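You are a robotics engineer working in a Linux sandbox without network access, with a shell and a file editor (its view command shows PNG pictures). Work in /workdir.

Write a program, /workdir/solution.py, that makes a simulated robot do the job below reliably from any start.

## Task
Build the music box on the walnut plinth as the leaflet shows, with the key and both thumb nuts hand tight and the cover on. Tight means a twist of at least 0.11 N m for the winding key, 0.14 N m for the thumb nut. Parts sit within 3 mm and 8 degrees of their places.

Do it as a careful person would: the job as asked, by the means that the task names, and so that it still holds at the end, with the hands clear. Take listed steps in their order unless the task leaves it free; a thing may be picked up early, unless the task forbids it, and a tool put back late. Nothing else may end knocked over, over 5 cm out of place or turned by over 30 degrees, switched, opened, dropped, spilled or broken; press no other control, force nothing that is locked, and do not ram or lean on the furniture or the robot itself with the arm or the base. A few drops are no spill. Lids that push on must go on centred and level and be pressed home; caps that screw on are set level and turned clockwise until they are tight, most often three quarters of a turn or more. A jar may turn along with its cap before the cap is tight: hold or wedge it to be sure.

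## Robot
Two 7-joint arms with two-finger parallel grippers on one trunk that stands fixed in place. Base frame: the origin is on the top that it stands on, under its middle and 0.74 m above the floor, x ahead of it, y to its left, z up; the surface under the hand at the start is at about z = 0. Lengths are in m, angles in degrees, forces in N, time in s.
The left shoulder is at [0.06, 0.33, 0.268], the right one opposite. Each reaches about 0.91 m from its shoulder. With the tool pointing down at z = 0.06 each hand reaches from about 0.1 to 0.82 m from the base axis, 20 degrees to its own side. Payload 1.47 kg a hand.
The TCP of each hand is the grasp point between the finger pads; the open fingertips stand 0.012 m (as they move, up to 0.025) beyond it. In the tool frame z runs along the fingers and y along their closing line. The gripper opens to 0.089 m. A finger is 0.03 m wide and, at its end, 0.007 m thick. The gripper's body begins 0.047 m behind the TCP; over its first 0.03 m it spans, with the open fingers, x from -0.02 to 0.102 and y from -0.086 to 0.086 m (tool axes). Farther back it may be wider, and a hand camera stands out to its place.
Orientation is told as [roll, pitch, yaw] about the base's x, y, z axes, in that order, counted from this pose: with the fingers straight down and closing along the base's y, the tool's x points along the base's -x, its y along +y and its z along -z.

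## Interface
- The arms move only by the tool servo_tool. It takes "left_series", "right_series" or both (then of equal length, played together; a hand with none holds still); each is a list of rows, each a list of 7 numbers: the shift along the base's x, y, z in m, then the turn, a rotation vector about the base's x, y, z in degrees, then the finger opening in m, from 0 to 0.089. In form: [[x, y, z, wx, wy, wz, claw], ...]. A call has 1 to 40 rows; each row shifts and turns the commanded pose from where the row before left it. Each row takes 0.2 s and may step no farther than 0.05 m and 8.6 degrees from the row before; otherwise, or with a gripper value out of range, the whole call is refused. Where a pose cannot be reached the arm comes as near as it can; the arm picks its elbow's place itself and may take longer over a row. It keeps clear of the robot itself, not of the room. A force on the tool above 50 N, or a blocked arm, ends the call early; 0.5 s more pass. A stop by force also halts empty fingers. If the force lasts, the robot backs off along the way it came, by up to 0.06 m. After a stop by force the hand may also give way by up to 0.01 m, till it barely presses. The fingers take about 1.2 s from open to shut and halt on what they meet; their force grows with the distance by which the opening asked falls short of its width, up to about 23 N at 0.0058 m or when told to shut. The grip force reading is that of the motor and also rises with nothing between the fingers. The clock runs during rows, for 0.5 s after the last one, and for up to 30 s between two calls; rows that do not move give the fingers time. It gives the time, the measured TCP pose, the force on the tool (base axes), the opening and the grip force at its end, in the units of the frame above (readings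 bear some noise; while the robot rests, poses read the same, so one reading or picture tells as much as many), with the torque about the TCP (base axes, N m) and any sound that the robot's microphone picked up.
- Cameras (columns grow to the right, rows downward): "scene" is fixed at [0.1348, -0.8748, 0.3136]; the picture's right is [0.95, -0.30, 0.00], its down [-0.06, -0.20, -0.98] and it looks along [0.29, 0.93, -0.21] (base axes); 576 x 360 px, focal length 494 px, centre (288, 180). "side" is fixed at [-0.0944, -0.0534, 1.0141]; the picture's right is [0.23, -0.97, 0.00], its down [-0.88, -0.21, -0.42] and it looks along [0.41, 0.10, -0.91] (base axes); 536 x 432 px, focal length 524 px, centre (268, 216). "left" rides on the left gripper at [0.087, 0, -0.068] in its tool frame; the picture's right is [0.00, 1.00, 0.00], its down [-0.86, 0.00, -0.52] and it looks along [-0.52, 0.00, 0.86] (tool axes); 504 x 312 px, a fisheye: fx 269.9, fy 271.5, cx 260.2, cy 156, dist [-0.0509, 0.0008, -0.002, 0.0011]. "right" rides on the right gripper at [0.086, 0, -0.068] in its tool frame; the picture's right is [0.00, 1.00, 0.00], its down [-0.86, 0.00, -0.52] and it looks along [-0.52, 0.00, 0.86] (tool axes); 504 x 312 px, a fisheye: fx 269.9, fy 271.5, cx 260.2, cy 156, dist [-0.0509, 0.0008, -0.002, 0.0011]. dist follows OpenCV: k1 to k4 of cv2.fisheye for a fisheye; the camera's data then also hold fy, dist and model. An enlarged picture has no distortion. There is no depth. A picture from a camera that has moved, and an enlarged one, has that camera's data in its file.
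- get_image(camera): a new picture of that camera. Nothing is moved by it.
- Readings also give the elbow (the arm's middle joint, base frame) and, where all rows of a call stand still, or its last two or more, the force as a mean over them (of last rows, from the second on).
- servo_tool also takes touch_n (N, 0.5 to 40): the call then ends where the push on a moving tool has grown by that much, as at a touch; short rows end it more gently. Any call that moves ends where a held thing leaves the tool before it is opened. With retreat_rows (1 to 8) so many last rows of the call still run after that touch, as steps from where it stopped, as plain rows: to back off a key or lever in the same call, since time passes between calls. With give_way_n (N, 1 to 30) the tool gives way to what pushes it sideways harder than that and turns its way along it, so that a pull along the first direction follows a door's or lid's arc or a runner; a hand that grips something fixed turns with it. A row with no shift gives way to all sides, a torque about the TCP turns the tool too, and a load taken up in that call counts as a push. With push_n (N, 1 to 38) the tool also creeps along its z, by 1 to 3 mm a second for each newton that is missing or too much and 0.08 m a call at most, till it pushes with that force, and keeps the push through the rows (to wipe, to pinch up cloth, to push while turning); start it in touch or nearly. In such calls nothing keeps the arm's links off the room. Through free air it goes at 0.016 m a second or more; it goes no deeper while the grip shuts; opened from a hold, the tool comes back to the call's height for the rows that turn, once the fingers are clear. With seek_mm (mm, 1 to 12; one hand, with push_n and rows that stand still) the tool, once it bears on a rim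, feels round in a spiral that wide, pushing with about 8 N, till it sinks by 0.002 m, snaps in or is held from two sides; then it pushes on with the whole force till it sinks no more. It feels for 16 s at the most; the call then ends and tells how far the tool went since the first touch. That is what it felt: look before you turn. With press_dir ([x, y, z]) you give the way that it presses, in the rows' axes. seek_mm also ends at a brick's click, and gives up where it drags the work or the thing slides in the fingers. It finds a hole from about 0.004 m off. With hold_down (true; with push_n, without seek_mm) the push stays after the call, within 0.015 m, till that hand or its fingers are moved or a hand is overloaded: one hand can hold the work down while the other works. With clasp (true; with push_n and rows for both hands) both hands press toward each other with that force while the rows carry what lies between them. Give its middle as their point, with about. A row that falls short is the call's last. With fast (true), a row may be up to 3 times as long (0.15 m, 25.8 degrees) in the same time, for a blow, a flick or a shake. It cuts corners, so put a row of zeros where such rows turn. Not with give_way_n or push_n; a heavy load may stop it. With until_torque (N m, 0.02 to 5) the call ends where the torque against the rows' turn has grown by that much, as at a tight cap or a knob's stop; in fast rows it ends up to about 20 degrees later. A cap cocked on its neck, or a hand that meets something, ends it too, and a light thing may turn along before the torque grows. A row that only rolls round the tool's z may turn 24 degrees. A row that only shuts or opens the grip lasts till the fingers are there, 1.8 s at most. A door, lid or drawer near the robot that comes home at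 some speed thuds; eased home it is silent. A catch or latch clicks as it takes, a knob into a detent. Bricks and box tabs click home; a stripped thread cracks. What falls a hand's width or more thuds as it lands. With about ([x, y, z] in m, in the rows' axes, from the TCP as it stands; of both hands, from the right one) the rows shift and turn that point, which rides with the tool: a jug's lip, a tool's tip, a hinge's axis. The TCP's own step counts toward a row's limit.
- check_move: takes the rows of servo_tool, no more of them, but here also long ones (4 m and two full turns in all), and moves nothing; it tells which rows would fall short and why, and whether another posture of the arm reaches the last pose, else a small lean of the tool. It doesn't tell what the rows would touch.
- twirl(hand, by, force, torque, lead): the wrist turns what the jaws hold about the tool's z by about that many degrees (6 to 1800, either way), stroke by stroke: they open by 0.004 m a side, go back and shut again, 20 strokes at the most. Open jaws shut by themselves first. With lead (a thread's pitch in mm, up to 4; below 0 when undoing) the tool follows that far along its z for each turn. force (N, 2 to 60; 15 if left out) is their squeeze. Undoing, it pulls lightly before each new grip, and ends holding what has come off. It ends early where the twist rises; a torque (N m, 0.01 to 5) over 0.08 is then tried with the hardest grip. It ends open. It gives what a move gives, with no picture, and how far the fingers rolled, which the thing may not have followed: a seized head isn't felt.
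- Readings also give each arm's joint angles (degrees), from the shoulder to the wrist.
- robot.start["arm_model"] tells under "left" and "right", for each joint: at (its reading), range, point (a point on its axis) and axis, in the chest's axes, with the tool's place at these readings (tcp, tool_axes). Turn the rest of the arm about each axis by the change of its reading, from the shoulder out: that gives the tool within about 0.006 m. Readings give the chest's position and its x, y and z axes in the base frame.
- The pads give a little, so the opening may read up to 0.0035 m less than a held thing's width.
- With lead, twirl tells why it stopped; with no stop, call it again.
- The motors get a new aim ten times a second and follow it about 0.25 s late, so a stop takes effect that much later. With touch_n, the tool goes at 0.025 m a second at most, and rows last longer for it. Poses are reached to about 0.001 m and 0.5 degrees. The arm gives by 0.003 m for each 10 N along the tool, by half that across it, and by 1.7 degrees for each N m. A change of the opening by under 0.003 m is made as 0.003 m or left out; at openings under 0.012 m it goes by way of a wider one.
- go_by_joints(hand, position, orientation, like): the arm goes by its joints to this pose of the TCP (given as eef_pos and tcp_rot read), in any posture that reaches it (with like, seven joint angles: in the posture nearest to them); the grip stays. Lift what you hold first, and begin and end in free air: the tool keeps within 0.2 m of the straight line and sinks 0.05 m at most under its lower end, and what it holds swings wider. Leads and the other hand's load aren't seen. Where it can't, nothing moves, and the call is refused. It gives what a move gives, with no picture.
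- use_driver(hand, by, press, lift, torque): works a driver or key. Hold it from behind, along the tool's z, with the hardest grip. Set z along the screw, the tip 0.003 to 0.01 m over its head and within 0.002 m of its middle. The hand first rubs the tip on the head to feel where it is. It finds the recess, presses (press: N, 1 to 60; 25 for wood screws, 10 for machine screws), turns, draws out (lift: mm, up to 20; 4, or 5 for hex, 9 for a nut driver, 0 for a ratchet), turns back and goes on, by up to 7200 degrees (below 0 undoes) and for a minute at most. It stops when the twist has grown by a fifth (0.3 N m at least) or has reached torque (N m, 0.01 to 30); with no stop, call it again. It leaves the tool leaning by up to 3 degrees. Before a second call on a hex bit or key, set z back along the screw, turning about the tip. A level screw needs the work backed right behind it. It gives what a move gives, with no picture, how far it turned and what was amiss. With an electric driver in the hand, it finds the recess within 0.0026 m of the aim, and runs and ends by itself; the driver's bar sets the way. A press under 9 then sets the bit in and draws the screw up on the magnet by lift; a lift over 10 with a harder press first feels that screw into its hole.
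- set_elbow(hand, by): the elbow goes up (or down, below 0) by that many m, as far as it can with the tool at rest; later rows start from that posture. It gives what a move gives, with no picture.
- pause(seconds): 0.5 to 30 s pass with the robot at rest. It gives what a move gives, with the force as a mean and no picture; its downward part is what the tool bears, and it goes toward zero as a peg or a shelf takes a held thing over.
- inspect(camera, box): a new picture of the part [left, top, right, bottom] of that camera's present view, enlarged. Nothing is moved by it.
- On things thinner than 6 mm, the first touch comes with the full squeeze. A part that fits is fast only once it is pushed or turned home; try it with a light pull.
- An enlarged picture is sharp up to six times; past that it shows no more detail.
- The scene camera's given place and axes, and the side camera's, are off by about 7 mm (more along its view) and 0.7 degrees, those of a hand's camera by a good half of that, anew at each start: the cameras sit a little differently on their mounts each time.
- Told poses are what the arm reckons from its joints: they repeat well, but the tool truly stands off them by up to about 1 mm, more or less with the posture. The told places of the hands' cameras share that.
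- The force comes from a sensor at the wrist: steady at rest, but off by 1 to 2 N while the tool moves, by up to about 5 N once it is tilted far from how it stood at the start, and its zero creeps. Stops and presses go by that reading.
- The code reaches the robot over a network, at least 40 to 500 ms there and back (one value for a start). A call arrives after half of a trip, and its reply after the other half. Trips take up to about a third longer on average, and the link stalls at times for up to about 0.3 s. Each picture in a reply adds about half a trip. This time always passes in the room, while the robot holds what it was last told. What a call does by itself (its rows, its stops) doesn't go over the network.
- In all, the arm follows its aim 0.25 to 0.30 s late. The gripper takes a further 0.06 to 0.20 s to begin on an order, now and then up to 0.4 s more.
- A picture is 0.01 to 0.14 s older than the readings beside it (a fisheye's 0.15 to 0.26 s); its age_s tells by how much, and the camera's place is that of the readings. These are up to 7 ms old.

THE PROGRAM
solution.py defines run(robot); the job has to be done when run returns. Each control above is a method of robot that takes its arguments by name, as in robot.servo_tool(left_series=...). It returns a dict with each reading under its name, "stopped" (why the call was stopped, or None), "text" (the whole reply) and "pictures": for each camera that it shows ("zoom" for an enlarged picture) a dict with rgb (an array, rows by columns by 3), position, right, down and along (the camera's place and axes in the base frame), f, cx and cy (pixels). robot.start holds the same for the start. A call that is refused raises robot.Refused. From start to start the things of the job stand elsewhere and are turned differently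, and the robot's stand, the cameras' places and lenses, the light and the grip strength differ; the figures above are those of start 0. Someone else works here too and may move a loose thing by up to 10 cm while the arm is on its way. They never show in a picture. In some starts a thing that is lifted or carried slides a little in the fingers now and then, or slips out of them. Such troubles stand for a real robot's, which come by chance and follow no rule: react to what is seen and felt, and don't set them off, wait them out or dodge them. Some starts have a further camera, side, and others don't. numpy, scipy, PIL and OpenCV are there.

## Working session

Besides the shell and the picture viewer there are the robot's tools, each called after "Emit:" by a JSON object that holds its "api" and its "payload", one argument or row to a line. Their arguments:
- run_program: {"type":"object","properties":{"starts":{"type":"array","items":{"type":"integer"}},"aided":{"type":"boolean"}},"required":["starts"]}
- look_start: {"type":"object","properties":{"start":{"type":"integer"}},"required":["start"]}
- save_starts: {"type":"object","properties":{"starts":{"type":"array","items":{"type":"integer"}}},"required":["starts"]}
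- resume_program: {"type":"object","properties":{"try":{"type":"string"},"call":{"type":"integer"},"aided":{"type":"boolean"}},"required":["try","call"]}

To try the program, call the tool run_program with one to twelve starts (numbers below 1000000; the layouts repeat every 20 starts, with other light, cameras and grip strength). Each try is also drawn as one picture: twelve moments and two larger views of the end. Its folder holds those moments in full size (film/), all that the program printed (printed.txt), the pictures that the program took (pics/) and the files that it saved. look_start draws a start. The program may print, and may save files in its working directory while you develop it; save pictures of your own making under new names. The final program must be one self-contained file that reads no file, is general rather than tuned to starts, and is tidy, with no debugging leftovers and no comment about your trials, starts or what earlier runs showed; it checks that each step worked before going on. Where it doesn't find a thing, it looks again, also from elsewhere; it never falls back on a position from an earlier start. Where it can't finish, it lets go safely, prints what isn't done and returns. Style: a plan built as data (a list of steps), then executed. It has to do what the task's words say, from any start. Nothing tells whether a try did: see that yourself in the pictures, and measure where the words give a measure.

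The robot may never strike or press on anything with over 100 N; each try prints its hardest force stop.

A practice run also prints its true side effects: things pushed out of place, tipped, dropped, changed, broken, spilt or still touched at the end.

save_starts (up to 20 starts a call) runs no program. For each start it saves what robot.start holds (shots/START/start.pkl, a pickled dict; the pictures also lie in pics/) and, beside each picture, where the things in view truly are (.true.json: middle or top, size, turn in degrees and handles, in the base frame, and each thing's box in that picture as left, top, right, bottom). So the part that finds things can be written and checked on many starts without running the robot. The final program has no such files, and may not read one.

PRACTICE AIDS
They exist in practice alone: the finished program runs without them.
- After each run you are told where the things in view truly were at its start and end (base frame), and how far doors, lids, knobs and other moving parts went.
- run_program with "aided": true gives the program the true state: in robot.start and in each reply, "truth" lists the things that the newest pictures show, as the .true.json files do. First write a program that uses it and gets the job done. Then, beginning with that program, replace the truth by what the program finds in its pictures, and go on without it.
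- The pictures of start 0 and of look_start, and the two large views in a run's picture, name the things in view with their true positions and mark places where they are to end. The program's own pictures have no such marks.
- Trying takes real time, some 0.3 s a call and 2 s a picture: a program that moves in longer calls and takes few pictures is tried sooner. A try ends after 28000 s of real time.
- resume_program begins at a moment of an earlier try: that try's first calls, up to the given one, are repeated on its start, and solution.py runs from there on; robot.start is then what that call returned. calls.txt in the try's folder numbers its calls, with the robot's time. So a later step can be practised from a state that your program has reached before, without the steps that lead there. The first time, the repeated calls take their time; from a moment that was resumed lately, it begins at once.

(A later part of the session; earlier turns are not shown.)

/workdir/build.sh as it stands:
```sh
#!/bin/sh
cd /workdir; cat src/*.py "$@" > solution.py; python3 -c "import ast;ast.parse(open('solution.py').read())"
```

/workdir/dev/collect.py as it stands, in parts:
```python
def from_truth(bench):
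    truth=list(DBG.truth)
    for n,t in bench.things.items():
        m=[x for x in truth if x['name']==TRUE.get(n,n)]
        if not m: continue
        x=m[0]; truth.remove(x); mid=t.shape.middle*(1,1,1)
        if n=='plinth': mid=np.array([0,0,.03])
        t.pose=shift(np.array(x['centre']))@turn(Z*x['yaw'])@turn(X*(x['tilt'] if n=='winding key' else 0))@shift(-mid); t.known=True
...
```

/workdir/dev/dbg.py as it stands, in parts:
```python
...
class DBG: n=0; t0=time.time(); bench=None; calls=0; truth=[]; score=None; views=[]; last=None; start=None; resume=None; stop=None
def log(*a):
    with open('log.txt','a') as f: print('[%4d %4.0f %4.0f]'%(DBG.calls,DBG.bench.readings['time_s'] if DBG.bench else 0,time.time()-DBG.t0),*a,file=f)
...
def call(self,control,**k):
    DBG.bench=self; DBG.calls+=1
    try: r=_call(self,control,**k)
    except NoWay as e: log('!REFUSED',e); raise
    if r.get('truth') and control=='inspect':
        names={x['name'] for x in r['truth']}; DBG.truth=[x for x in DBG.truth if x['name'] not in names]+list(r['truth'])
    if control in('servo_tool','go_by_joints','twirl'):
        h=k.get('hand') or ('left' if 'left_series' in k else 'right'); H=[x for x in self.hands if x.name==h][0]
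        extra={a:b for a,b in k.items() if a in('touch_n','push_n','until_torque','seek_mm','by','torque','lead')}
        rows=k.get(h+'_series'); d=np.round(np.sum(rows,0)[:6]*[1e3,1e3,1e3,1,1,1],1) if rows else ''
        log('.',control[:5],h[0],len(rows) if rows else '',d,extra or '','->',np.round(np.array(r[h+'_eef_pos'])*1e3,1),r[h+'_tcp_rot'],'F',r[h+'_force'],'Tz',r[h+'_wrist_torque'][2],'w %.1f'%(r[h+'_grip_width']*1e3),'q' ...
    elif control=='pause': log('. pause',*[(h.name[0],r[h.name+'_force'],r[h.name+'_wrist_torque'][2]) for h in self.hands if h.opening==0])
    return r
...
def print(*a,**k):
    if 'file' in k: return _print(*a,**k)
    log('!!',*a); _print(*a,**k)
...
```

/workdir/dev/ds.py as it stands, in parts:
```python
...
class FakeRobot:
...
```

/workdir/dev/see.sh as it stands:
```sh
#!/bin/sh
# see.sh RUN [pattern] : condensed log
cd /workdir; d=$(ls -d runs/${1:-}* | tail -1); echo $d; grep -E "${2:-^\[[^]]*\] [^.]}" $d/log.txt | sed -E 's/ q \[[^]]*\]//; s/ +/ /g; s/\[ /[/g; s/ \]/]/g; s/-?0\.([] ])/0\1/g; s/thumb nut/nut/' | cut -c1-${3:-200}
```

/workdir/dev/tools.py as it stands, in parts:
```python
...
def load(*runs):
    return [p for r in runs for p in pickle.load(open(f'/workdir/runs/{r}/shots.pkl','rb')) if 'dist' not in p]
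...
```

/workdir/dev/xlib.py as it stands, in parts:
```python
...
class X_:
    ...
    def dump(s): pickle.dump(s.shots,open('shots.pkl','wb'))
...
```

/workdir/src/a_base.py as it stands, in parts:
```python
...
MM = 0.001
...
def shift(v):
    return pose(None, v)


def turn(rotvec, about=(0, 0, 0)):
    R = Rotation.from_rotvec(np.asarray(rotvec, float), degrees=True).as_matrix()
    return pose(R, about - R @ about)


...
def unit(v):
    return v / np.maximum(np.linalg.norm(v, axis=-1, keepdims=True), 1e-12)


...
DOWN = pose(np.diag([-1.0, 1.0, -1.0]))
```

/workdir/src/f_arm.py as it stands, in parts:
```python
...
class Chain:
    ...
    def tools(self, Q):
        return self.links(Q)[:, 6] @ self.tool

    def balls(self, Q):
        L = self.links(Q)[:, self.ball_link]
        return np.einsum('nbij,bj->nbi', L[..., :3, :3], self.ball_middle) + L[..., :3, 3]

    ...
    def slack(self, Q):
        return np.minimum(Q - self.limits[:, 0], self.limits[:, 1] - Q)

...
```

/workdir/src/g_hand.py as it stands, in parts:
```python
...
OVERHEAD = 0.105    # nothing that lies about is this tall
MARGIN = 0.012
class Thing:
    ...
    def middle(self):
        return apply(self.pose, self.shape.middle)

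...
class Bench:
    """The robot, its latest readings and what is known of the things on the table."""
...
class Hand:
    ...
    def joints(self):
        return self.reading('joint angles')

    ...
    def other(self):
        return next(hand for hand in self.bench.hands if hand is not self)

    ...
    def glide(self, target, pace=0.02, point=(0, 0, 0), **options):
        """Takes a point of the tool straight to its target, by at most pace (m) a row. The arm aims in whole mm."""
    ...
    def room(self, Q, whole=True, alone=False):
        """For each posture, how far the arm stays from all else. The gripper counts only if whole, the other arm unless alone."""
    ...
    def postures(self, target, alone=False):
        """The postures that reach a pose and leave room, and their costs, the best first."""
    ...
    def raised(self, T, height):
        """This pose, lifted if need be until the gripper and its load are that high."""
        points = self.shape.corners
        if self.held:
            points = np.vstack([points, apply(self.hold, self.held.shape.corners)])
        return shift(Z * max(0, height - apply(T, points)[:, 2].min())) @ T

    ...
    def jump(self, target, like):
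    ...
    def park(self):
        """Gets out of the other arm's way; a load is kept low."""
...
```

View /workdir/runs/030_start104/film.png

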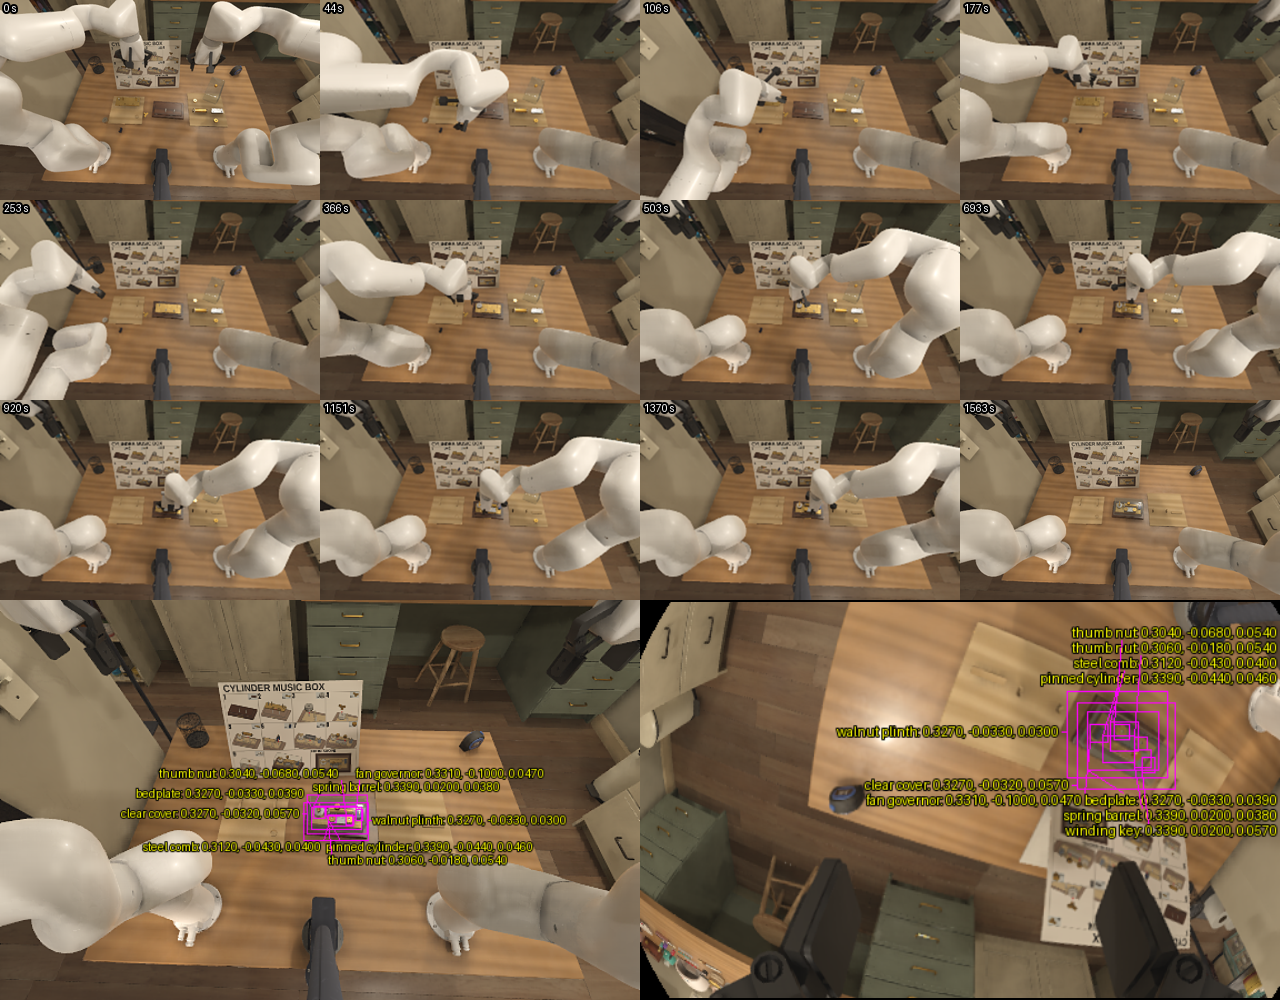

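```bash
cd /workdir; for s in 100 111; do sh dev/see.sh "030_start$s" '\] (!|==|PLAN|SEAT|TUNE)' 130 | head -48; done
```

```text
runs/030_start100
[0 0 0] == calibrating the left camera
[2 1 2] == calibrating the right camera
[4 3 3] == finding the plinth and the parts
[37 69 255] ! stale leaflet ERR [61.1 9.6 -0.5] yaw -1 tilt 0/0
[37 69 256] == tuning the left camera
[57 135 302] TUNE left [0.14 -0.32 0.05] [-0.18 -0.04 0.08]
[57 135 302] == tuning the right camera
[78 177 337] TUNE right [-0.11 -0.35 0.11] [-0.2 0.09 0.06]
[78 177 337] == measuring the plinth
[84 193 351] == mounting the bedplate
[91 210 368] ! stale leaflet ERR [61.1 9.6 -0.5] yaw -1 tilt 0/0
[91 210 368] ! moved governor 0.29 [206.1 361.7 -4.6] [1. -0.4 -96.9] ERR [-4.2 2.9 -4.6] yaw -180 tilt 1/0
[97 223 381] PLAN bedplate [('l', 58, 'tilt 8'), ('l', 58, 'tilt 0')]
[140 308 472] SEAT bedplate [-0.5 0.1 0.5] [0.1 0.1 -0.2]
[140 308 472] SEAT bedplate [-0.5 0.1 0.5] [0.1 0.1 -0.2]
[140 308 472] == mounting the spring barrel
[146 322 485] ! stale leaflet ERR [61.1 9.6 -0.5] yaw -1 tilt 0/0
[152 334 560] PLAN spring barrel [('l', 33, 'tilt 11'), ('l', 33, 'tilt 7')]
[152 334 560] !! While mounting the spring barrel: the left arm finds no free way.
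[152 334 560] == mounting the spring barrel
[158 374 585] ! stale leaflet ERR [61.1 9.6 -0.5] yaw -1 tilt 0/0
[158 374 585] ! moved governor 0.43 [209.5 360.1 -0.8] [-0.6 0.5 -96.5] ERR [-0.3 0.9 -0.8] yaw -180 tilt 1/0
[164 387 663] PLAN spring barrel [('r', 33, 'tilt 11'), ('r', 33, 'tilt 7')]
[165 420 683] !! While mounting the spring barrel: the right arm finds no free way.
[165 420 683] == mounting the spring barrel
[171 432 694] ! stale leaflet ERR [61.1 9.6 -0.5] yaw -1 tilt 0/0
[177 445 763] PLAN spring barrel [('l', 33, 'tilt 11'), ('l', 33, 'tilt 7')]
[178 445 780] !REFUSED go_by_joints was refused: it found no way there; nothing moved
[180 478 781] !REFUSED go_by_joints was refused: it found no way there; nothing moved
[182 480 783] !REFUSED go_by_joints was refused: it found no way there; nothing moved
[184 482 785] !REFUSED go_by_joints was refused: it found no way there; nothing moved
[184 482 785] !! While mounting the spring barrel: the left arm finds no free way.
[184 482 785] == mounting the spring barrel
[190 496 799] ! stale leaflet ERR [61.1 9.6 -0.5] yaw -1 tilt 0/0
[196 509 872] PLAN spring barrel [('r', 33, 'tilt 10'), ('r', 33, 'tilt 7')]
[197 544 890] !! While mounting the spring barrel: the right arm finds no free way.
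[197 544 890] == mounting the spring barrel
[203 556 900] ! stale leaflet ERR [61.1 9.6 -0.5] yaw -1 tilt 0/0
[209 569 972] PLAN spring barrel [('r', 33, 'tilt 11'), ('r', 33, 'tilt 7')]
[210 602 988] !! While mounting the spring barrel: the right arm finds no free way.
[210 602 988] == mounting the spring barrel
[216 614 997] ! stale leaflet ERR [61.1 9.6 -0.5] yaw -1 tilt 0/0
[222 625 1062] PLAN spring barrel [('l', 33, 'tilt 11'), ('l', 33, 'tilt 7')]
[239 684 1104] !REFUSED go_by_joints was refused: it found no way there; nothing moved
[241 686 1106] !REFUSED go_by_joints was refused: it found no way there; nothing moved
[243 688 1108] !REFUSED go_by_joints was refused: it found no way there; nothing moved
[244 688 1109] !REFUSED go_by_joints was refused: it found no way there; nothing moved
runs/030_start111
[0 0 0] == calibrating the left camera
[2 1 2] == calibrating the right camera
[4 4 4] == finding the plinth and the parts
[37 72 249] == tuning the left camera
[57 143 299] TUNE left [0.4 -0.05 -0.07] [-0.08 -0.14 0.11]
[57 143 299] == tuning the right camera
[78 194 339] TUNE right [0.2 -0.22 0.07] [-0.11 -0.08 0.06]
[78 194 339] == measuring the plinth
[84 208 352] == mounting the bedplate
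[90 221 363] ! moved spring barrel 0.48 [133.7 168. 2.] [-1.5 -8.2 172.9] ERR [-1.2 0.7 1.9] yaw -38 tilt 8/0
[96 235 377] PLAN bedplate [('r', 58, 'tilt 6'), ('r', 58, 'tilt 0')]
[138 323 479] SEAT bedplate [-0.1 0.1 0] [0.1 0.1 -0.2]
[138 323 479] SEAT bedplate [-0.1 0.1 0] [0.1 0.1 -0.2]
[138 323 479] == mounting the spring barrel
[151 355 542] PLAN spring barrel [('l', 33, 'tilt 8'), ('l', 33, 'tilt 7')]
[169 419 589] !! While mounting the spring barrel: the left arm was stopped: stopped (left hand): the arm was blocked (forearm on 
[175 441 612] == mounting the spring barrel
[189 469 649] PLAN spring barrel [('l', 33, 'tilt 7'), ('l', 33, 'tilt 7')]
[230 562 741] SEAT spring barrel [-0.4 0.2 0.7] [0 0 -2.4]
[230 562 741] SEAT spring barrel [-0.4 0.2 0.7] [0 0 -2.4]
[230 562 741] == mounting the winding key
[242 588 772] PLAN winding key [('r', 34, 'tilt 0'), ('r', 34, 'tilt 52'), ('l', 5, 'tilt 53'), ('l', 5, 'tilt 0')]
[258 633 809] !REFUSED go_by_joints was refused: it found no way there; nothing moved
[260 634 812] !REFUSED go_by_joints was refused: it found no way there; nothing moved
[262 637 815] !REFUSED go_by_joints was refused: it found no way there; nothing moved
[263 637 817] !REFUSED go_by_joints was refused: it found no way there; nothing moved
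[264 637 818] !REFUSED go_by_joints was refused: it found no way there; nothing moved
[285 684 871] !REFUSED go_by_joints was refused: it found no way there; nothing moved
[286 684 872] !REFUSED go_by_joints was refused: it found no way there; nothing moved
[287 684 873] !REFUSED go_by_joints was refused: it found no way there; nothing moved
[288 684 874] !REFUSED go_by_joints was refused: it found no way there; nothing moved
[289 684 875] !REFUSED go_by_joints was refused: it found no way there; nothing moved
[290 684 876] !REFUSED go_by_joints was refused: it found no way there; nothing moved
[316 739 928] SEAT winding key [0.9 -0.2 3.3] [0 -0.1 0.3]
[316 739 928] SEAT winding key [0.9 -0.2 3.3] [0 -0.1 0.3]
[316 739 928] == tightening the winding key
[322 752 939] SEAT winding key [0.7 -0.2 3.3] [0 0.2 0.3]
[322 752 939] SEAT winding key [0.7 -0.2 3.3] [0 0.2 0.3]
[375 871 1071] !SEAT winding key [2.7 -0.9 0.3] [0.6 0.4 5.]
[389 904 1100] SEAT winding key [1.2 -0.9 0.7] [0.5 -0.7 5.5]
[389 904 1100] == mounting the cylinder
[401 937 1133] PLAN cylinder [('r', 22, 'tilt 0'), ('r', 22, 'tilt 0')]
[403 947 1140] !REFUSED go_by_joints was refused: it found no way there; nothing moved
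[403 947 1140] !! While mounting the cylinder: the right arm finds no free way.
[403 947 1140] == mounting the cylinder
[415 974 1166] PLAN cylinder [('r', 22, 'tilt 0'), ('r', 22, 'tilt 0')]
[415 974 1166] !! While mounting the cylinder: the right arm finds no free way.
```

```bash
cd /workdir; f() { grep -E "^\[ *($2) " runs/030_start$1/log.txt | grep -E '\] (\. go|\. servo|!|PLAN)' | sed -E 's/ +/ /g; s/\[ /[/g; s/ F \[[^]]*\] Tz [^ ]*//' | cut -c1-210; echo; }; f 111 '15[1-9]|16[0-9]'; f 111 '25[5-9]|26[0-6]|28[3-9]|29[0-2]|39[89]|40[0-3]'; f 100 '17[4-9]|18[0-5]|22[3-9]|23[0-9]|24[0-9]'
```

```text
[151 355 542] PLAN spring barrel [('l', 33, 'tilt 8'), ('l', 33, 'tilt 7')]
[152 384 558] . go_by l -> [137. 165.4 118.8] [0.2, -7.6, 119.7] w 89.0 q [24 -63 44 171 37 77 -28] room 12 
[153 386 559] . servo l 1 [0. 0. 0. 0. 0. 0.] -> [137. 165.3 118.8] [0.1, -7.6, 119.7] w 43.5 q [24 -63 44 171 37 77 -28] room 12 
[154 390 562] . servo l 14 [0. 0. -65. 0. 0. 0.] {'touch_n': 6} -> [137. 165.5 53.8] [0.1, -7.6, 119.7] w 43.5 q [41 -39 33 178 29 48 -15] room 15 
[157 395 566] . servo l 6 [0. 0. -21. 0. 0. 0.] {'touch_n': 6} -> [137. 164.9 33.1] [0.1, -7.6, 119.7] w 43.5 q [45 -30 29 179 25 39 -12] room 38 
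[160 399 569] . servo l 1 [0. 0. -1. 0. 0. 0.] -> [137.2 164.6 32.1] [0.1, -7.6, 119.7] w 43.5 q [45 -30 29 179 25 39 -12] room 39 
[161 402 570] . servo l 6 [0. 1. -4. 0. 0. 0.] {'touch_n': 4.0} -> [137.1 166.2 28. ] [0.1, -7.6, 119.7] w 43.5 q [45 -29 29 179 26 37 -12] room 43 
[162 403 571] . servo l 1 [0. -1. 1. 0. 0. 0.] -> [136.8 165.1 29.2] [0.1, -7.6, 119.7] w 43.5 q [45 -29 29 179 26 37 -12] room 43 
[163 404 572] . servo l 1 [0. 0. -1. 0. 0. 0.] -> [137.2 164.6 28. ] [0.2, -7.6, 119.7] w 43.5 q [44 -28 30 179 26 37 -12] room 44 
[164 406 574] . servo l 1 [0. 0. 0. 0. 0. 0.] -> [137.2 164.6 28.1] [0.1, -7.6, 119.7] w 32.6 q [45 -28 30 179 26 37 -12] room 44 
[165 408 576] . servo l 6 [0. 0. 20. 0. 0. 0.] {'touch_n': 12} -> [137. 165.1 47.8] [0.1, -7.6, 119.7] w 32.6 q [45 -36 28 178 24 45 -12] room 16 
[168 415 585] . servo l 10 [0. 0. 170. 0. 0. 0.] -> [137.3 165.2 218.4] [0.2, -7.6, 119.7] w 32.6 q [43 -58 16 159 12 86 -11] room -68 
[169 419 589] . go_by l -> [175.4 91.2 242.5] [0.1, -6.9, 169.5] w 32.6 q [45 -39 12 147 13 77 40] room -21 stopped (left hand): the arm was blocked (forearm on something outside the left forearm leant on somet
[169 419 589] !! While mounting the spring barrel: the left arm was stopped: stopped (left hand): the arm was blocked (forearm on something outside); the commanded pose is now the measured one.

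[257 633 808] . servo r 3 [0. 0. 25. 0. 0. 0.] -> [336.4 -16.8 71.2] [0.2, -0.3, -157.5] w 33.9 q [41 6 8 139 -2 36 27] room 70 hardest press of base, trunk or arm so far: 79 N stops so far: 1
[258 633 809] !REFUSED go_by_joints was refused: it found no way there; nothing moved
[259 634 811] . servo r 1 [0. 0. -1. 0. 0. 0.] -> [336.4 -17. 69.6] [0.2, -0.3, -157.4] w 33.9 q [41 6 8 139 -2 35 27] room 70 hardest press of base, trunk or arm so far: 79 N stops so far: 1
[260 634 812] !REFUSED go_by_joints was refused: it found no way there; nothing moved
[261 637 814] . servo r 1 [0. 0. 1. 0. 0. 0.] -> [336.5 -17. 70.5] [0.2, -0.3, -157.4] w 33.9 q [41 6 8 139 -2 36 27] room 70 hardest press of base, trunk or arm so far: 79 N stops so far: 1
[262 637 815] !REFUSED go_by_joints was refused: it found no way there; nothing moved
[263 637 817] !REFUSED go_by_joints was refused: it found no way there; nothing moved
[264 637 818] !REFUSED go_by_joints was refused: it found no way there; nothing moved
[265 643 824] . go_by r -> [379.6 -4.9 141.4] [0.2, 54.5, -90.2] w 33.9 q [119 -24 -84 147 78 22 -132] room 70 hardest press of base, trunk or arm so far: 79 N stops so far: 1
[285 684 871] !REFUSED go_by_joints was refused: it found no way there; nothing moved
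[286 684 872] !REFUSED go_by_joints was refused: it found no way there; nothing moved
[287 684 873] !REFUSED go_by_joints was refused: it found no way there; nothing moved
[288 684 874] !REFUSED go_by_joints was refused: it found no way there; nothing moved
[289 684 875] !REFUSED go_by_joints was refused: it found no way there; nothing moved
[290 684 876] !REFUSED go_by_joints was refused: it found no way there; nothing moved
[291 694 882] . go_by l -> [259. -66.9 110.6] [0.2, 1.3, -90.4] w 4.8 q [95 7 -32 131 4 44 150] room 70 hardest press of base, trunk or arm so far: 79 N stops so far: 1
[399 936 1125] . go_by r -> [205.5 -265.1 133.4] [0.0, 20.3, 0.0] w 89.0 q [33 -44 -18 167 -5 75 -156] room 35 hardest press of base, trunk or arm so far: 79 N stops so far: 1
[401 937 1133] PLAN cylinder [('r', 22, 'tilt 0'), ('r', 22, 'tilt 0')]
[402 947 1139] . servo r 9 [0. 0. 143. 0. 0. 0.] -> [205. -265.3 276.5] [0.0, 20.1, -0.1] w 89.0 q [35 -50 -14 146 -1 101 -152] room 70 hardest press of base, trunk or arm so far: 79 N stops so far: 1
[403 947 1140] !REFUSED go_by_joints was refused: it found no way there; nothing moved
[403 947 1140] !! While mounting the cylinder: the right arm finds no free way.

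[175 444 703] . go_by l -> [224.2 280.2 122.2] [0.1, 20.0, -59.9] w 88.8 q [5 -45 27 168 7 70 139] room 59 
[177 445 763] PLAN spring barrel [('l', 33, 'tilt 11'), ('l', 33, 'tilt 7')]
[178 445 780] !REFUSED go_by_joints was refused: it found no way there; nothing moved
[179 478 781] . servo l 3 [0. 0. 34. 0. 0. 0.] -> [224.8 280. 157. ] [0.1, 19.9, -60.0] w 88.8 q [5 -49 25 164 5 77 137] room 61 
[180 478 781] !REFUSED go_by_joints was refused: it found no way there; nothing moved
[181 480 782] . servo l 4 [0. 0. 50. 0. 0. 0.] -> [224.6 280.1 206.8] [0.0, 19.9, -60.0] w 88.8 q [4 -52 22 158 4 87 135] room 63 
[182 480 783] !REFUSED go_by_joints was refused: it found no way there; nothing moved
[183 482 784] . servo l 5 [0. 0. 70. 0. 0. 0.] -> [224.3 280.2 276.5] [0.0, 19.9, -60.0] w 88.8 q [3 -52 19 146 1 98 133] room 61 
[184 482 785] !REFUSED go_by_joints was refused: it found no way there; nothing moved
[184 482 785] !! While mounting the spring barrel: the left arm finds no free way.
[185 488 789] . go_by l -> [269.2 293.2 256.7] [0.0, 11.9, -179.9] w 88.8 q [-6 -72 12 162 12 78 -2] room 70 
[223 660 1083] . go_by l -> [213.6 291.4 123.6] [-4.5, 9.8, 164.9] w 88.8 q [-25 -42 27 166 -156 -45 147] room 12 
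[224 662 1084] . servo l 1 [0. 0. 0. 0. 0. 0.] -> [213.8 291.3 123.6] [-4.5, 9.8, 164.9] w 43.6 q [-25 -42 27 166 -156 -45 147] room 13 
[225 666 1086] . servo l 15 [0. 0. -66. 0. 0. 0.] {'touch_n': 6} -> [213.6 291.7 57.2] [-4.5, 9.8, 164.9] w 43.2 q [-15 -26 26 170 -162 -24 159] room 15 
[228 670 1090] . servo l 6 [1. 0. -20. 0. 0. 0.] {'touch_n': 6} -> [214.3 291.4 37.9] [-4.5, 9.8, 164.9] w 43.2 q [-10 -19 26 170 -168 -18 170] room 13 
[231 673 1092] . servo l 1 [0. 0. -1. 0. 0. 0.] -> [214.2 291.3 36.7] [-4.5, 9.8, 164.9] w 43.2 q [-10 -18 26 170 -168 -17 170] room 13 
[232 675 1093] . servo l 5 [0. 0. -4. 0. 0. 0.] {'touch_n': 4.0} -> [214.2 291.2 32.1] [-4.5, 9.8, 164.9] w 43.2 q [-11 -17 28 170 -168 -16 170] room 13 
[233 676 1094] . servo l 1 [0. 0. 1. 0. 0. 0.] -> [214.5 291.3 33.1] [-4.5, 9.8, 164.9] w 43.6 q [-8 -17 26 170 -171 -16 174] room 14 
[234 678 1096] . servo l 1 [0. 0. 0. 0. 0. 0.] -> [214.5 291.3 33.2] [-4.5, 9.8, 164.9] w 32.4 q [-8 -17 26 170 -171 -16 174] room 14 
[235 680 1098] . servo l 6 [0. 0. 20. 0. 0. 0.] {'touch_n': 12} -> [214.7 291.7 53.5] [-4.5, 9.8, 164.9] w 32.4 q [-12 -24 25 169 -164 -23 164] room 16 
[238 684 1103] . servo l 3 [0. 0. 25. 0. 0. 0.] -> [215.1 291.9 79.2] [-4.5, 9.8, 164.9] w 32.4 q [-14 -30 24 168 -163 -30 159] room 13 
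[239 684 1104] !REFUSED go_by_joints was refused: it found no way there; nothing moved
[240 686 1105] . servo l 1 [0. 0. -1. 0. 0. 0.] -> [214.7 291.8 77.4] [-4.5, 9.7, 164.9] w 32.4 q [-16 -30 26 169 -161 -30 157] room 13 
[241 686 1106] !REFUSED go_by_joints was refused: it found no way there; nothing moved
[242 688 1107] . servo l 1 [0. 0. 1. 0. 0. 0.] -> [214.6 291.8 78.7] [-4.5, 9.8, 164.9] w 32.4 q [-16 -31 25 168 -161 -31 157] room 14 
[243 688 1108] !REFUSED go_by_joints was refused: it found no way there; nothing moved
[244 688 1109] !REFUSED go_by_joints was refused: it found no way there; nothing moved
[245 688 1110] !REFUSED go_by_joints was refused: it found no way there; nothing moved
[246 688 1111] !REFUSED go_by_joints was refused: it found no way there; nothing moved
[247 688 1111] !REFUSED go_by_joints was refused: it found no way there; nothing moved
[248 688 1112] !REFUSED go_by_joints was refused: it found no way there; nothing moved
[249 692 1113] . servo l 3 [0. 0. 30. 0. 0. 0.] -> [214.7 291.9 108.4] [-4.5, 9.8, 164.9] w 32.4 q [-23 -39 27 167 -157 -40 149] room 15 
```

```bash
cd /workdir; grep -E '^\[ *169 ' runs/030_start111/log.txt | head -1 | cut -c150-900; ls runs/030_start111 | grep -v -E '^(f0|state)'; sed -n '255,268p' runs/030_start111/calls.txt | cut -c1-330; grep -c REFUSED runs/030_*/log.txt; grep -h REFUSED runs/030_*/log.txt | cut -d']' -f2 | sort | uniq -c
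```

```text
opped (left hand): the arm was blocked (forearm on something outside the left forearm leant on something, up to 83 N hardest press of base, trunk or arm so far: 79 N stops so far: 1
calls.txt
film
film.png
log.txt
pics
printed.txt
solution.py
start.pkl
views.pkl
255 629.7 s pause
256 630.4 s inspect
257 632.6 s servo_tool
258 634.5 s servo_tool
259 636.6 s servo_tool
260 643.0 s go_by_joints
261 644.7 s pause
262 645.2 s inspect
263 648.0 s servo_tool
264 652.8 s go_by_joints
265 656.9 s servo_tool
266 658.5 s pause
267 659.0 s inspect
268 661.6 s servo_tool
runs/030_start100/log.txt:136
runs/030_start101/log.txt:0
runs/030_start104/log.txt:48
runs/030_start111/log.txt:155
    339  !REFUSED go_by_joints was refused: it found no way there; nothing moved
```

```bash
cd /workdir; python3 - <<'EOF'
s=open('dev/dbg.py').read()
s=s.replace("    except NoWay as e: log('!REFUSED',e); raise\n","    except NoWay as e: DBG.calls-=1; log('!REFUSED',control,k.get('hand'),np.round(k.get('like',0)).astype(int),'' if 'no way' in str(e) else e); raise\n")
open('dev/dbg.py','w').write(s)
EOF
sed -n '1,8p' dev/collect.py > dev/truth.py
cat > dev/x1.py <<'EOF'
def run(robot):
    bench=Bench(robot); DBG.truth=list(robot.start['truth']); from_truth(bench); data=[]; glides=[]; rnd=np.random.default_rng(int(abs(bench.plinth.middle[0])*1e4))
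    for hand in bench.hands:
        hand.other.park(); n=0
        while n<150:
            p=(rnd.uniform(0.1,0.42),hand.side*rnd.uniform(-0.15,0.38),rnd.uniform(0.14,0.26))
            T=shift(p)@turn(Z*rnd.uniform(0,360))@turn(Y*rnd.choice([0,0,10,20,30,52]))@turn(Z*rnd.uniform(0,360))@DOWN
            T=hand.raised(T,OVERHEAD); Q=hand.postures(T)[0][:8]
            if not len(Q): continue
            q0=hand.joints
            for last in Q[rnd.permutation(len(Q))]:
                path=np.linspace(q0,last,4+int(np.abs(last-q0).max()/3)); room=hand.room(path)
                if room[-1]<0.004 or room.min()<min(room[0]-MM,room[-1]-MM,MARGIN): continue
                t0=bench.readings['time_s']; ok=hand.jump(T,last); n+=1
                data.append((hand.name,q0,last,T,ok,hand.joints,hand.other.joints,bench.readings['time_s']-t0))
                if ok: break
            if ok and n%3==0 and hand.room(hand.joints[None])[0]>0.05:
                q0=hand.joints; hand.glide(shift(Z*0.06)@hand.pose,rnd.choice([0.02,0.005])); glides.append((hand.name,q0,hand.joints))
            pickle.dump((data,glides),open('x1.pkl','wb'))
EOF
./build.sh dev/dbg.py dev/truth.py dev/x1.py
```

```text
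(no output)
```

Emit:
{"api": "run_program", "payload": {
  "starts": [100,101],
  "aided": true
}}

```text
start 100: the program ran to its end; ended at 1225 s after 385 calls; force stops 0; side effects: none; picture: runs/031_start100/film.png
truly, at the start (base frame, m): walnut plinth middle [0.321, -0.014, 0.03], turned -104.0 degrees; bedplate middle [0.404, 0.207, 0.025], turned 14.0 degrees; spring barrel middle [0.218, 0.292, 0.013], turned 134.0 degrees; pinned cylinder middle [0.323, -0.225, 0.024], turned -90.0 degrees; fan governor middle [0.21, 0.359, 0.017], turned 83.0 degrees; steel comb middle [0.324, -0.328, 0.021], turned -90.0 degrees; clear cover middle [0.417, -0.278, 0.047], turned 89.0 degrees; winding key middle [0.25, 0.158, 0.013], turned -56.0 degrees; thumb nut middle [0.277, -0.226, 0.017], turned 29.0 degrees; thumb nut middle [0.26, -0.31, 0.017], turned -90.0 degrees; music box leaflet middle [0.608, -0.069, 0.133], turned -88.0 degrees; cover board middle [0.345, -0.27, 0.016], turned -90.0 degrees; movement board middle [0.325, 0.22, 0.009], turned -90.0 degrees; pen pot middle [0.65, 0.48, 0.049], turned -70.0 degrees
truly, at the end (base frame, m): walnut plinth middle [0.321, -0.014, 0.03], turned -104.0 degrees; bedplate middle [0.404, 0.207, 0.025], turned 14.0 degrees; spring barrel middle [0.218, 0.292, 0.013], turned 134.0 degrees; pinned cylinder middle [0.323, -0.225, 0.024], turned -90.0 degrees; fan governor middle [0.21, 0.359, 0.017], turned 83.0 degrees; steel comb middle [0.324, -0.328, 0.021], turned -90.0 degrees; clear cover middle [0.417, -0.278, 0.047], turned 89.0 degrees; winding key middle [0.25, 0.158, 0.013], turned -56.0 degrees; thumb nut middle [0.277, -0.226, 0.017], turned 29.0 degrees; thumb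 nut middle [0.26, -0.31, 0.017], turned -90.0 degrees; cover board middle [0.345, -0.27, 0.016], turned -90.0 degrees

start 101: the program ran to its end; ended at 1153 s after 388 calls; force stops 0; side effects: none; picture: runs/031_start101/film.png
truly, at the start (base frame, m): walnut plinth middle [0.327, -0.018, 0.03], turned -85.0 degrees; bedplate middle [0.401, 0.222, 0.032], turned -108.0 degrees; spring barrel middle [0.201, 0.302, 0.008], turned -165.0 degrees; pinned cylinder middle [0.288, -0.214, 0.019], turned 27.0 degrees; fan governor middle [0.286, 0.302, 0.025], turned -127.0 degrees; steel comb middle [0.328, -0.31, 0.021], turned -86.0 degrees; clear cover middle [0.407, -0.247, 0.047], turned -86.0 degrees; winding key middle [0.311, 0.158, 0.013], turned 10.0 degrees; thumb nut middle [0.227, -0.158, 0.017], turned -93.0 degrees; thumb nut middle [0.281, -0.3, 0.017], turned -32.0 degrees; movement board middle [0.331, 0.236, 0.009], turned -90.0 degrees; music box leaflet middle [0.596, -0.073, 0.133], turned -86.0 degrees; cover board middle [0.345, -0.251, 0.016], turned -86.0 degrees
truly, at the end (base frame, m): walnut plinth middle [0.327, -0.018, 0.03], turned -85.0 degrees; bedplate middle [0.401, 0.222, 0.032], turned -108.0 degrees; spring barrel middle [0.201, 0.302, 0.008], turned -165.0 degrees; pinned cylinder middle [0.288, -0.214, 0.019], turned 27.0 degrees; fan governor middle [0.286, 0.302, 0.025], turned -127.0 degrees; steel comb middle [0.328, -0.31, 0.021], turned -86.0 degrees; clear cover middle [0.407, -0.247, 0.047], turned -86.0 degrees; winding key middle [0.311, 0.158, 0.013], turned 10.0 degrees; thumb nut middle [0.227, -0.158, 0.017], turned -93.0 degrees; thumb nut middle [0.281, -0.3, 0.017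], turned -32.0 degrees; cover board middle [0.345, -0.251, 0.016], turned -86.0 degrees; movement board middle [0.331, 0.236, 0.009], turned -90.0 degrees; music box leaflet middle [0.596, -0.073, 0.133], turned -86.0 degrees
```

```bash
cd /workdir; cat > dev/x2.py <<'EOF'
exec(open('/workdir/dev/ds.py').read())
rows=[]
for s in (100,101):
    d=f'/workdir/runs/031_start{s}'; b=Bench(FakeRobot(d)); data,glides=pickle.load(open(d+'/x1.pkl','rb'))
    for name,q0,last,T,ok,q1,qo,dt in data:
        h=b.hands[name=='right']; c=h.chain; path=np.linspace(q0,last,40); P=c.tools(path)[:,:3,3]
        sink=min(P[0,2],P[-1,2])-P[:,2].min(); u=unit(P[-1]-P[0]); t=np.clip((P-P[0])@u,0,np.linalg.norm(P[-1]-P[0])); dev=np.linalg.norm(P-P[0]-t[:,None]*u,axis=1).max()
        B=c.balls(path); L=c.ball_link; R=c.ball_radius
        def sep(a,b_): return (np.linalg.norm(B[:,np.isin(L,a)][:,:,None]-B[:,np.isin(L,b_)][:,None],axis=-1)-R[np.isin(L,a)][:,None]-R[np.isin(L,b_)]).min((1,2))
        rows.append(dict(ok=ok,name=name,sink=sink,dev=dev,q0=q0,last=last,q1=q1,dt=dt,foot=sep([0],[5,6]),up=sep([1,2],[5,6]),fore=sep([3],[6]),slack=c.slack(last[None])[0].min(),dq=np.abs(last-q0).max(),P=P))
print(len(rows),sum(r['ok'] for r in rows))
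for k in ('sink','dev','slack','dq'):
    for ok in (True,False): print(k,ok,np.percentile([r[k]*(1e3 if k in('sink','dev') else 1) for r in rows if r['ok']==ok],[0,5,25,50,75,95,100]))
for k in ('foot','up','fore'):
    for ok in (True,False): print(k,ok,np.percentile([1e3*r[k].min() for r in rows if r['ok']==ok],[0,5,25,50,75,95,100]))
print('arrived elsewhere',np.percentile([np.abs(r['q1']-r['last']).max() for r in rows if r['ok']],[50,90,95,99,100]))
for r in [r for r in rows if not r['ok']][:24]: print(r['name'][0],r['q0'].round().astype(int),r['last'].round().astype(int),'sink %.0f dev %.0f foot %.0f up %.0f'%(1e3*r['sink'],1e3*r['dev'],1e3*r['foot'].min(),1e3*r['up'].min()))
for r in [r for r in rows if r['ok'] and np.abs(r['q1']-r['last']).max()>8][:8]: print('ELSE',r['last'].round().astype(int),r['q1'].round().astype(int))
EOF
python3 dev/x2.py
```

```text
605 542
sink True [ 0.    0.    0.    0.    0.   16.1  67.23]
sink False [0. 0. 0. 0. 0. 0. 0.]
dev True [  0.13   3.94  13.42  27.44  47.78 102.38 287.71]
dev False [  5.04   5.04  12.17  22.26  81.49 173.55 190.  ]
slack True [ 4.59 11.88 20.58 32.44 46.76 69.83 91.39]
slack False [ 7.94  9.88 12.06 12.82 15.01 48.5  48.5 ]
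dq True [ 15.26  34.11  71.03 109.27 175.9  262.34 319.25]
dq False [ 33.12  38.82  84.83 130.9  164.21 294.   308.58]
foot True [  8.84  41.    89.96 147.4  203.94 274.25 350.36]
foot False [  6.56   6.56  11.46  16.89  34.72 145.55 145.55]
up True [  0.53  37.23  93.47 151.33 204.45 253.13 253.29]
up False [-28.45 -27.99 -13.68  26.72  70.51 173.16 173.16]
fore True [ 72.94  96.38 121.61 134.09 142.68 149.96 154.4 ]
fore False [ 87.02  94.23 104.69 121.09 124.68 136.75 136.75]
arrived elsewhere [ 1.39  4.9   6.7  11.89 34.18]
l [-17 -50   7 160  35  80 -87] [   9  -83   24  168   24   93 -110] sink 0 dev 20 foot 12 up 1
l [-17 -50   7 160  35  80 -87] [  -3  -88   30  167   30   99 -120] sink 0 dev 22 foot 12 up -15
l [-17 -50   7 160  35  80 -87] [  -3  -88   30  167   30   99 -120] sink 0 dev 22 foot 12 up -15
l [-17 -50   7 160  35  80 -87] [  -3  -88   30  167   30   99 -120] sink 0 dev 22 foot 12 up -15
l [-17 -50   7 160  35  80 -87] [   9  -83   24  168   24   93 -110] sink 0 dev 20 foot 12 up 1
l [-17 -50   7 160  35  80 -87] [  -3  -88   30  167   30   99 -120] sink 0 dev 22 foot 12 up -15
l [-17 -50   7 160  35  80 -87] [  -3  -88   30  167   30   99 -120] sink 0 dev 22 foot 12 up -15
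l [-17 -50   7 160  35  80 -87] [  -3  -88   30  167   30   99 -120] sink 0 dev 22 foot 12 up -15
l [ 12 -10  32 137   1  60 -35] [ -4 -89  30 156  32 110  96] sink 0 dev 53 foot 35 up -10
l [ 12 -10  32 137   1  60 -35] [ -4 -89  30 156  32 110  96] sink 0 dev 53 foot 35 up -10
l [ 12 -10  32 137   1  60 -35] [ -4 -89  30 156  32 110  96] sink 0 dev 53 foot 35 up -10
l [ 12 -10  32 137   1  60 -35] [ -4 -89  30 156  32 110  96] sink 0 dev 53 foot 35 up -10
l [ 12 -10  32 137   1  60 -35] [ -4 -89  30 156  32 110  96] sink 0 dev 53 foot 35 up -10
l [ 12 -10  32 137   1  60 -35] [ -4 -89  30 156  32 110  96] sink 0 dev 53 foot 35 up -10
l [  5 -41  18 156   9  45  51] [ -7 -97  30 168  32 107 -78] sink 0 dev 22 foot 18 up -28
l [  5 -41  18 156   9  45  51] [ -7 -97  30 168  32 107 -78] sink 0 dev 22 foot 18 up -28
l [  5 -41  18 156   9  45  51] [  9 -89  24 170  24  99 -64] sink 0 dev 12 foot 18 up -14
l [  5 -41  18 156   9  45  51] [ -7 -97  30 168  32 107 -78] sink 0 dev 22 foot 18 up -28
l [  5 -41  18 156   9  45  51] [ -7 -97  30 168  32 107 -78] sink 0 dev 22 foot 18 up -28
l [  5 -41  18 156   9  45  51] [  9 -89  24 170  24  99 -64] sink 0 dev 12 foot 18 up -14
l [  5 -41  18 156   9  45  51] [ -7 -97  30 168  32 107 -78] sink 0 dev 22 foot 18 up -28
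l [  5 -41  18 156   9  45  51] [ -7 -97  30 168  32 107 -78] sink 0 dev 22 foot 18 up -28
r [  90    7  -44   97    5   78 -101] [ 74 -93   0 171  -4  93  63] sink 0 dev 89 foot 7 up 45
r [  90    7  -44   97    5   78 -101] [ 74 -93   0 171  -4  93  63] sink 0 dev 89 foot 7 up 45
ELSE [ 45   4   0 123  21  62  52] [ 36   4   9 123  21  62  53]
ELSE [ 53   0   2 121  11  63 -89] [ 44   0  10 121  11  63 -89]
ELSE [  2  -1   8 123  34  98  51] [ 36  -1 -26 123  34  98  51]
ELSE [ 51   2   0 114  -4  54   0] [ 39   2  13 114  -5  55   0]
ELSE [ 38  -4   0 125  -6  88 134] [ 29  -4   8 125  -6  88 134]
ELSE [ 66   2   0 131  41  48 -73] [ 56   2  11 131  41  48 -73]
ELSE [ 67   3   0 128  -7 101 154] [ 57   3  11 128  -8 101 155]
ELSE [ 66   5   0 121   0  54 -59] [ 58   5   8 121  -1  54 -58]
```

```bash
cd /workdir; sed -i '/^for k in/,$d' dev/x2.py; cat >> dev/x2.py <<'EOF'
seen=set()
for r in rows:
    key=(tuple(r['q0'].round()),tuple(r['last'].round()))
    if key in seen: continue
    seen.add(key)
    if not r['ok'] or r['foot'].min()<0.025 or r['up'].min()<0.015 or r['sink']>0.04 or r['dev']>0.18: print('ok ' if r['ok'] else 'REF',r['name'][0],r['q0'].round().astype(int),r['last'].round().astype(int),'sink %.0f dev %.0f foot %.0f/%.0f up %.0f/%.0f dt %.0f'%(1e3*r['sink'],1e3*r['dev'],1e3*r['foot'].min(),1e3*r['foot'][-1],1e3*r['up'].min(),1e3*r['up'][-1],r['dt']))
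print(b.hands[0].chain.limits.tolist(),b.hands[1].chain.limits.tolist())
EOF
python3 dev/x2.py | sed -E 's/ +/ /g' | sort; grep REFUSED runs/031_start100/log.txt | head -0
```

```text
605 542
REF l [ -2 -35 45 139 29 79 158] [ -32 -33 68 170 -48 -51 -150] sink 0 dev 178 foot 88/88 up 25/25 dt 0
REF l [ -2 -35 45 139 29 79 158] [ -37 -39 72 169 -51 -56 -144] sink 0 dev 190 foot 94/94 up 26/26 dt 0
REF l [ 12 -10 32 137 1 60 -35] [ -4 -89 30 156 32 110 96] sink 0 dev 53 foot 35/35 up -10/-7 dt 0
REF l [ 5 -41 18 156 9 45 51] [ -7 -97 30 168 32 107 -78] sink 0 dev 22 foot 18/18 up -28/-28 dt 0
REF l [ 5 -41 18 156 9 45 51] [ 9 -89 24 170 24 99 -64] sink 0 dev 12 foot 18/18 up -14/-14 dt 0
REF l [ 50 -6 2 123 11 62 -94] [ 10 -83 18 169 8 93 47] sink 0 dev 54 foot 11/11 up 27/27 dt 0
REF l [ 50 -6 2 123 11 62 -94] [ 20 -80 12 169 2 92 55] sink 0 dev 50 foot 11/11 up 39/39 dt 0
REF l [ 58 -21 17 134 -8 38 -114] [-33 -94 30 169 31 104 -15] sink 0 dev 106 foot 18/18 up -23/-23 dt 0
REF l [-17 -50 7 160 35 80 -87] [ -3 -88 30 167 30 99 -120] sink 0 dev 22 foot 12/12 up -15/-15 dt 0
REF l [-17 -50 7 160 35 80 -87] [ 9 -83 24 168 24 93 -110] sink 0 dev 20 foot 12/12 up 1/1 dt 0
REF l [58 13 1 86 5 90 -8] [-21 -99 30 166 32 111 -10] sink 0 dev 136 foot 25/25 up -28/-28 dt 0
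REF r [ 26 -58 7 153 6 86 64] [ 70 -55 -14 167 -24 85 -157] sink 0 dev 5 foot 17/17 up 71/82 dt 0
REF r [ 26 -58 7 153 6 86 64] [ 78 -57 -21 166 -28 88 -151] sink 0 dev 9 foot 17/17 up 77/87 dt 0
REF r [ 58 4 7 124 13 79 23] [-32 -89 37 173 38 105 -57] sink 0 dev 81 foot 14/14 up -8/-7 dt 0
REF r [ 78 -30 2 144 -16 77 -66] [ 39 -8 48 133 -5 49 4] sink 0 dev 12 foot 146/275 up 173/208 dt 0
REF r [ 78 -30 2 144 -16 77 -66] [ 88 -5 0 133 -12 50 10] sink 0 dev 8 foot 146/276 up 173/253 dt 0
REF r [ 90 7 -44 97 5 78 -101] [ 74 -93 0 171 -4 93 63] sink 0 dev 89 foot 7/7 up 45/45 dt 0
REF r [ 90 7 -44 97 5 78 -101] [117 -99 -18 169 -28 106 100] sink 0 dev 83 foot 7/7 up 88/88 dt 0
[[-175.0, 175.0], [-116.0, 118.0], [-175.0, 175.0], [-3.0, 181.0], [-175.0, 175.0], [-95.0, 178.0], [-175.0, 175.0]] [[-175.0, 175.0], [-116.0, 118.0], [-175.0, 175.0], [-3.0, 181.0], [-175.0, 175.0], [-95.0, 178.0], [-175.0, 175.0]]
ok l [ -19 -60 43 163 -123 -63 120] [ 62 -1 0 130 16 66 130] sink 0 dev 286 foot 76/253 up 7/253 dt 4
ok l [ 12 -85 17 169 17 96 18] [ 56 -17 20 140 -11 28 -110] sink 0 dev 92 foot 26/239 up 6/218 dt 3
ok l [ 13 -37 51 148 -88 -24 48] [-45 -19 38 140 16 108 60] sink 30 dev 288 foot 60/60 up 17/17 dt 4
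ok l [ 15 -64 12 160 11 83 138] [ -20 -61 43 163 -122 -64 120] sink 0 dev 266 foot 50/76 up 7/7 dt 4
ok l [ 21 6 -5 130 21 93 -98] [ 62 -8 0 148 -18 11 -98] sink 50 dev 87 foot 161/203 up 172/218 dt 2
ok l [ 28 -60 35 169 21 71 58] [ 17 -46 25 160 -22 97 -117] sink 0 dev 15 foot 19/30 up 42/43 dt 4
ok l [ 3 -32 8 135 9 68 -147] [ 10 -39 53 147 -88 -27 48] sink 0 dev 194 foot 197/197 up 121/121 dt 5
ok l [ 42 40 2 73 30 108 -72] [-34 -85 37 160 68 101 154] sink 0 dev 185 foot 121/121 up 49/49 dt 6
ok l [ 44 -18 3 130 -22 87 27] [-42 -85 24 176 24 88 -88] sink 0 dev 41 foot 15/15 up 12/20 dt 3
ok l [ 44 -19 0 153 6 97 -110] [ -10 -33 33 153 9 57 -133] sink 19 dev 33 foot 9/175 up 56/145 dt 2
ok l [ 62 9 3 99 -32 114 146] [ 44 -18 0 153 6 97 -110] sink 0 dev 27 foot 9/9 up 56/56 dt 6
ok l [ 9 -52 39 175 11 32 -46] [-13 -73 31 150 38 118 128] sink 0 dev 32 foot 39/44 up 1/2 dt 5
ok l [-13 -73 32 150 38 118 128] [ 53 0 2 121 11 63 -89] sink 0 dev 72 foot 44/310 up 2/253 dt 6
ok l [-34 -26 28 145 67 78 -27] [ 16 -37 42 147 -1 44 -43] sink 46 dev 59 foot 206/206 up 163/163 dt 2
ok l [-41 -84 22 177 22 87 -87] [ 3 -60 35 151 25 76 157] sink 0 dev 36 foot 15/105 up 20/71 dt 6
ok l [58 13 1 86 5 90 -8] [ 12 -85 18 169 18 96 18] sink 0 dev 103 foot 25/25 up 6/6 dt 3
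ok r [ -11 -78 35 167 51 99 -149] [ -4 -61 -7 165 24 66 47] sink 0 dev 21 foot 60/103 up 12/119 dt 5
ok r [ 138 21 -102 129 0 104 151] [ 47 1 6 114 0 65 -90] sink 67 dev 79 foot 133/334 up 206/253 dt 6
ok r [ 2 -74 0 162 0 92 -27] [ 35 -92 -30 173 -30 98 -17] sink 0 dev 15 foot 19/19 up 51/77 dt 2
ok r [ 31 -43 7 140 4 83 -89] [ 74 -26 0 157 -18 98 3] sink 0 dev 29 foot 21/21 up 93/97 dt 2
ok r [ 32 -91 -29 173 -29 97 -19] [ 11 -30 11 143 6 67 156] sink 0 dev 52 foot 19/169 up 75/179 dt 4
ok r [ 44 -14 1 144 76 38 130] [123 18 -85 134 0 94 156] sink 58 dev 116 foot 132/132 up 216/216 dt 2
ok r [ 50 -29 0 151 -35 60 -134] [ -16 -82 37 167 54 103 -152] sink 0 dev 72 foot 46/59 up 12/15 dt 3
ok r [ 58 4 7 124 13 79 23] [-22 -83 30 174 33 98 -48] sink 0 dev 72 foot 14/14 up 6/6 dt 3
ok r [ 70 -67 -1 158 -1 89 -143] [-10 -64 0 173 6 79 79] sink 0 dev 34 foot 16/16 up 51/61 dt 6
ok r [ 72 -26 2 157 -18 98 2] [ 45 -34 0 147 0 67 -19] sink 7 dev 35 foot 22/180 up 95/203 dt 2
ok r [ 94 -18 -14 123 -5 75 40] [ 142 30 -82 151 -26 -32 -135] sink 48 dev 49 foot 189/189 up 218/218 dt 5
ok r [-11 -64 1 173 7 79 78] [ 20 -17 20 139 -5 59 86] sink 0 dev 56 foot 16/230 up 60/225 dt 2
ok r [-19 -82 28 175 31 96 -46] [ 46 -17 0 134 0 63 46] sink 0 dev 46 foot 14/258 up 10/253 dt 3
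ok r [116 31 -74 102 24 64 159] [ 38 -30 24 139 -2 95 152] sink 60 dev 67 foot 122/122 up 103/103 dt 3
```

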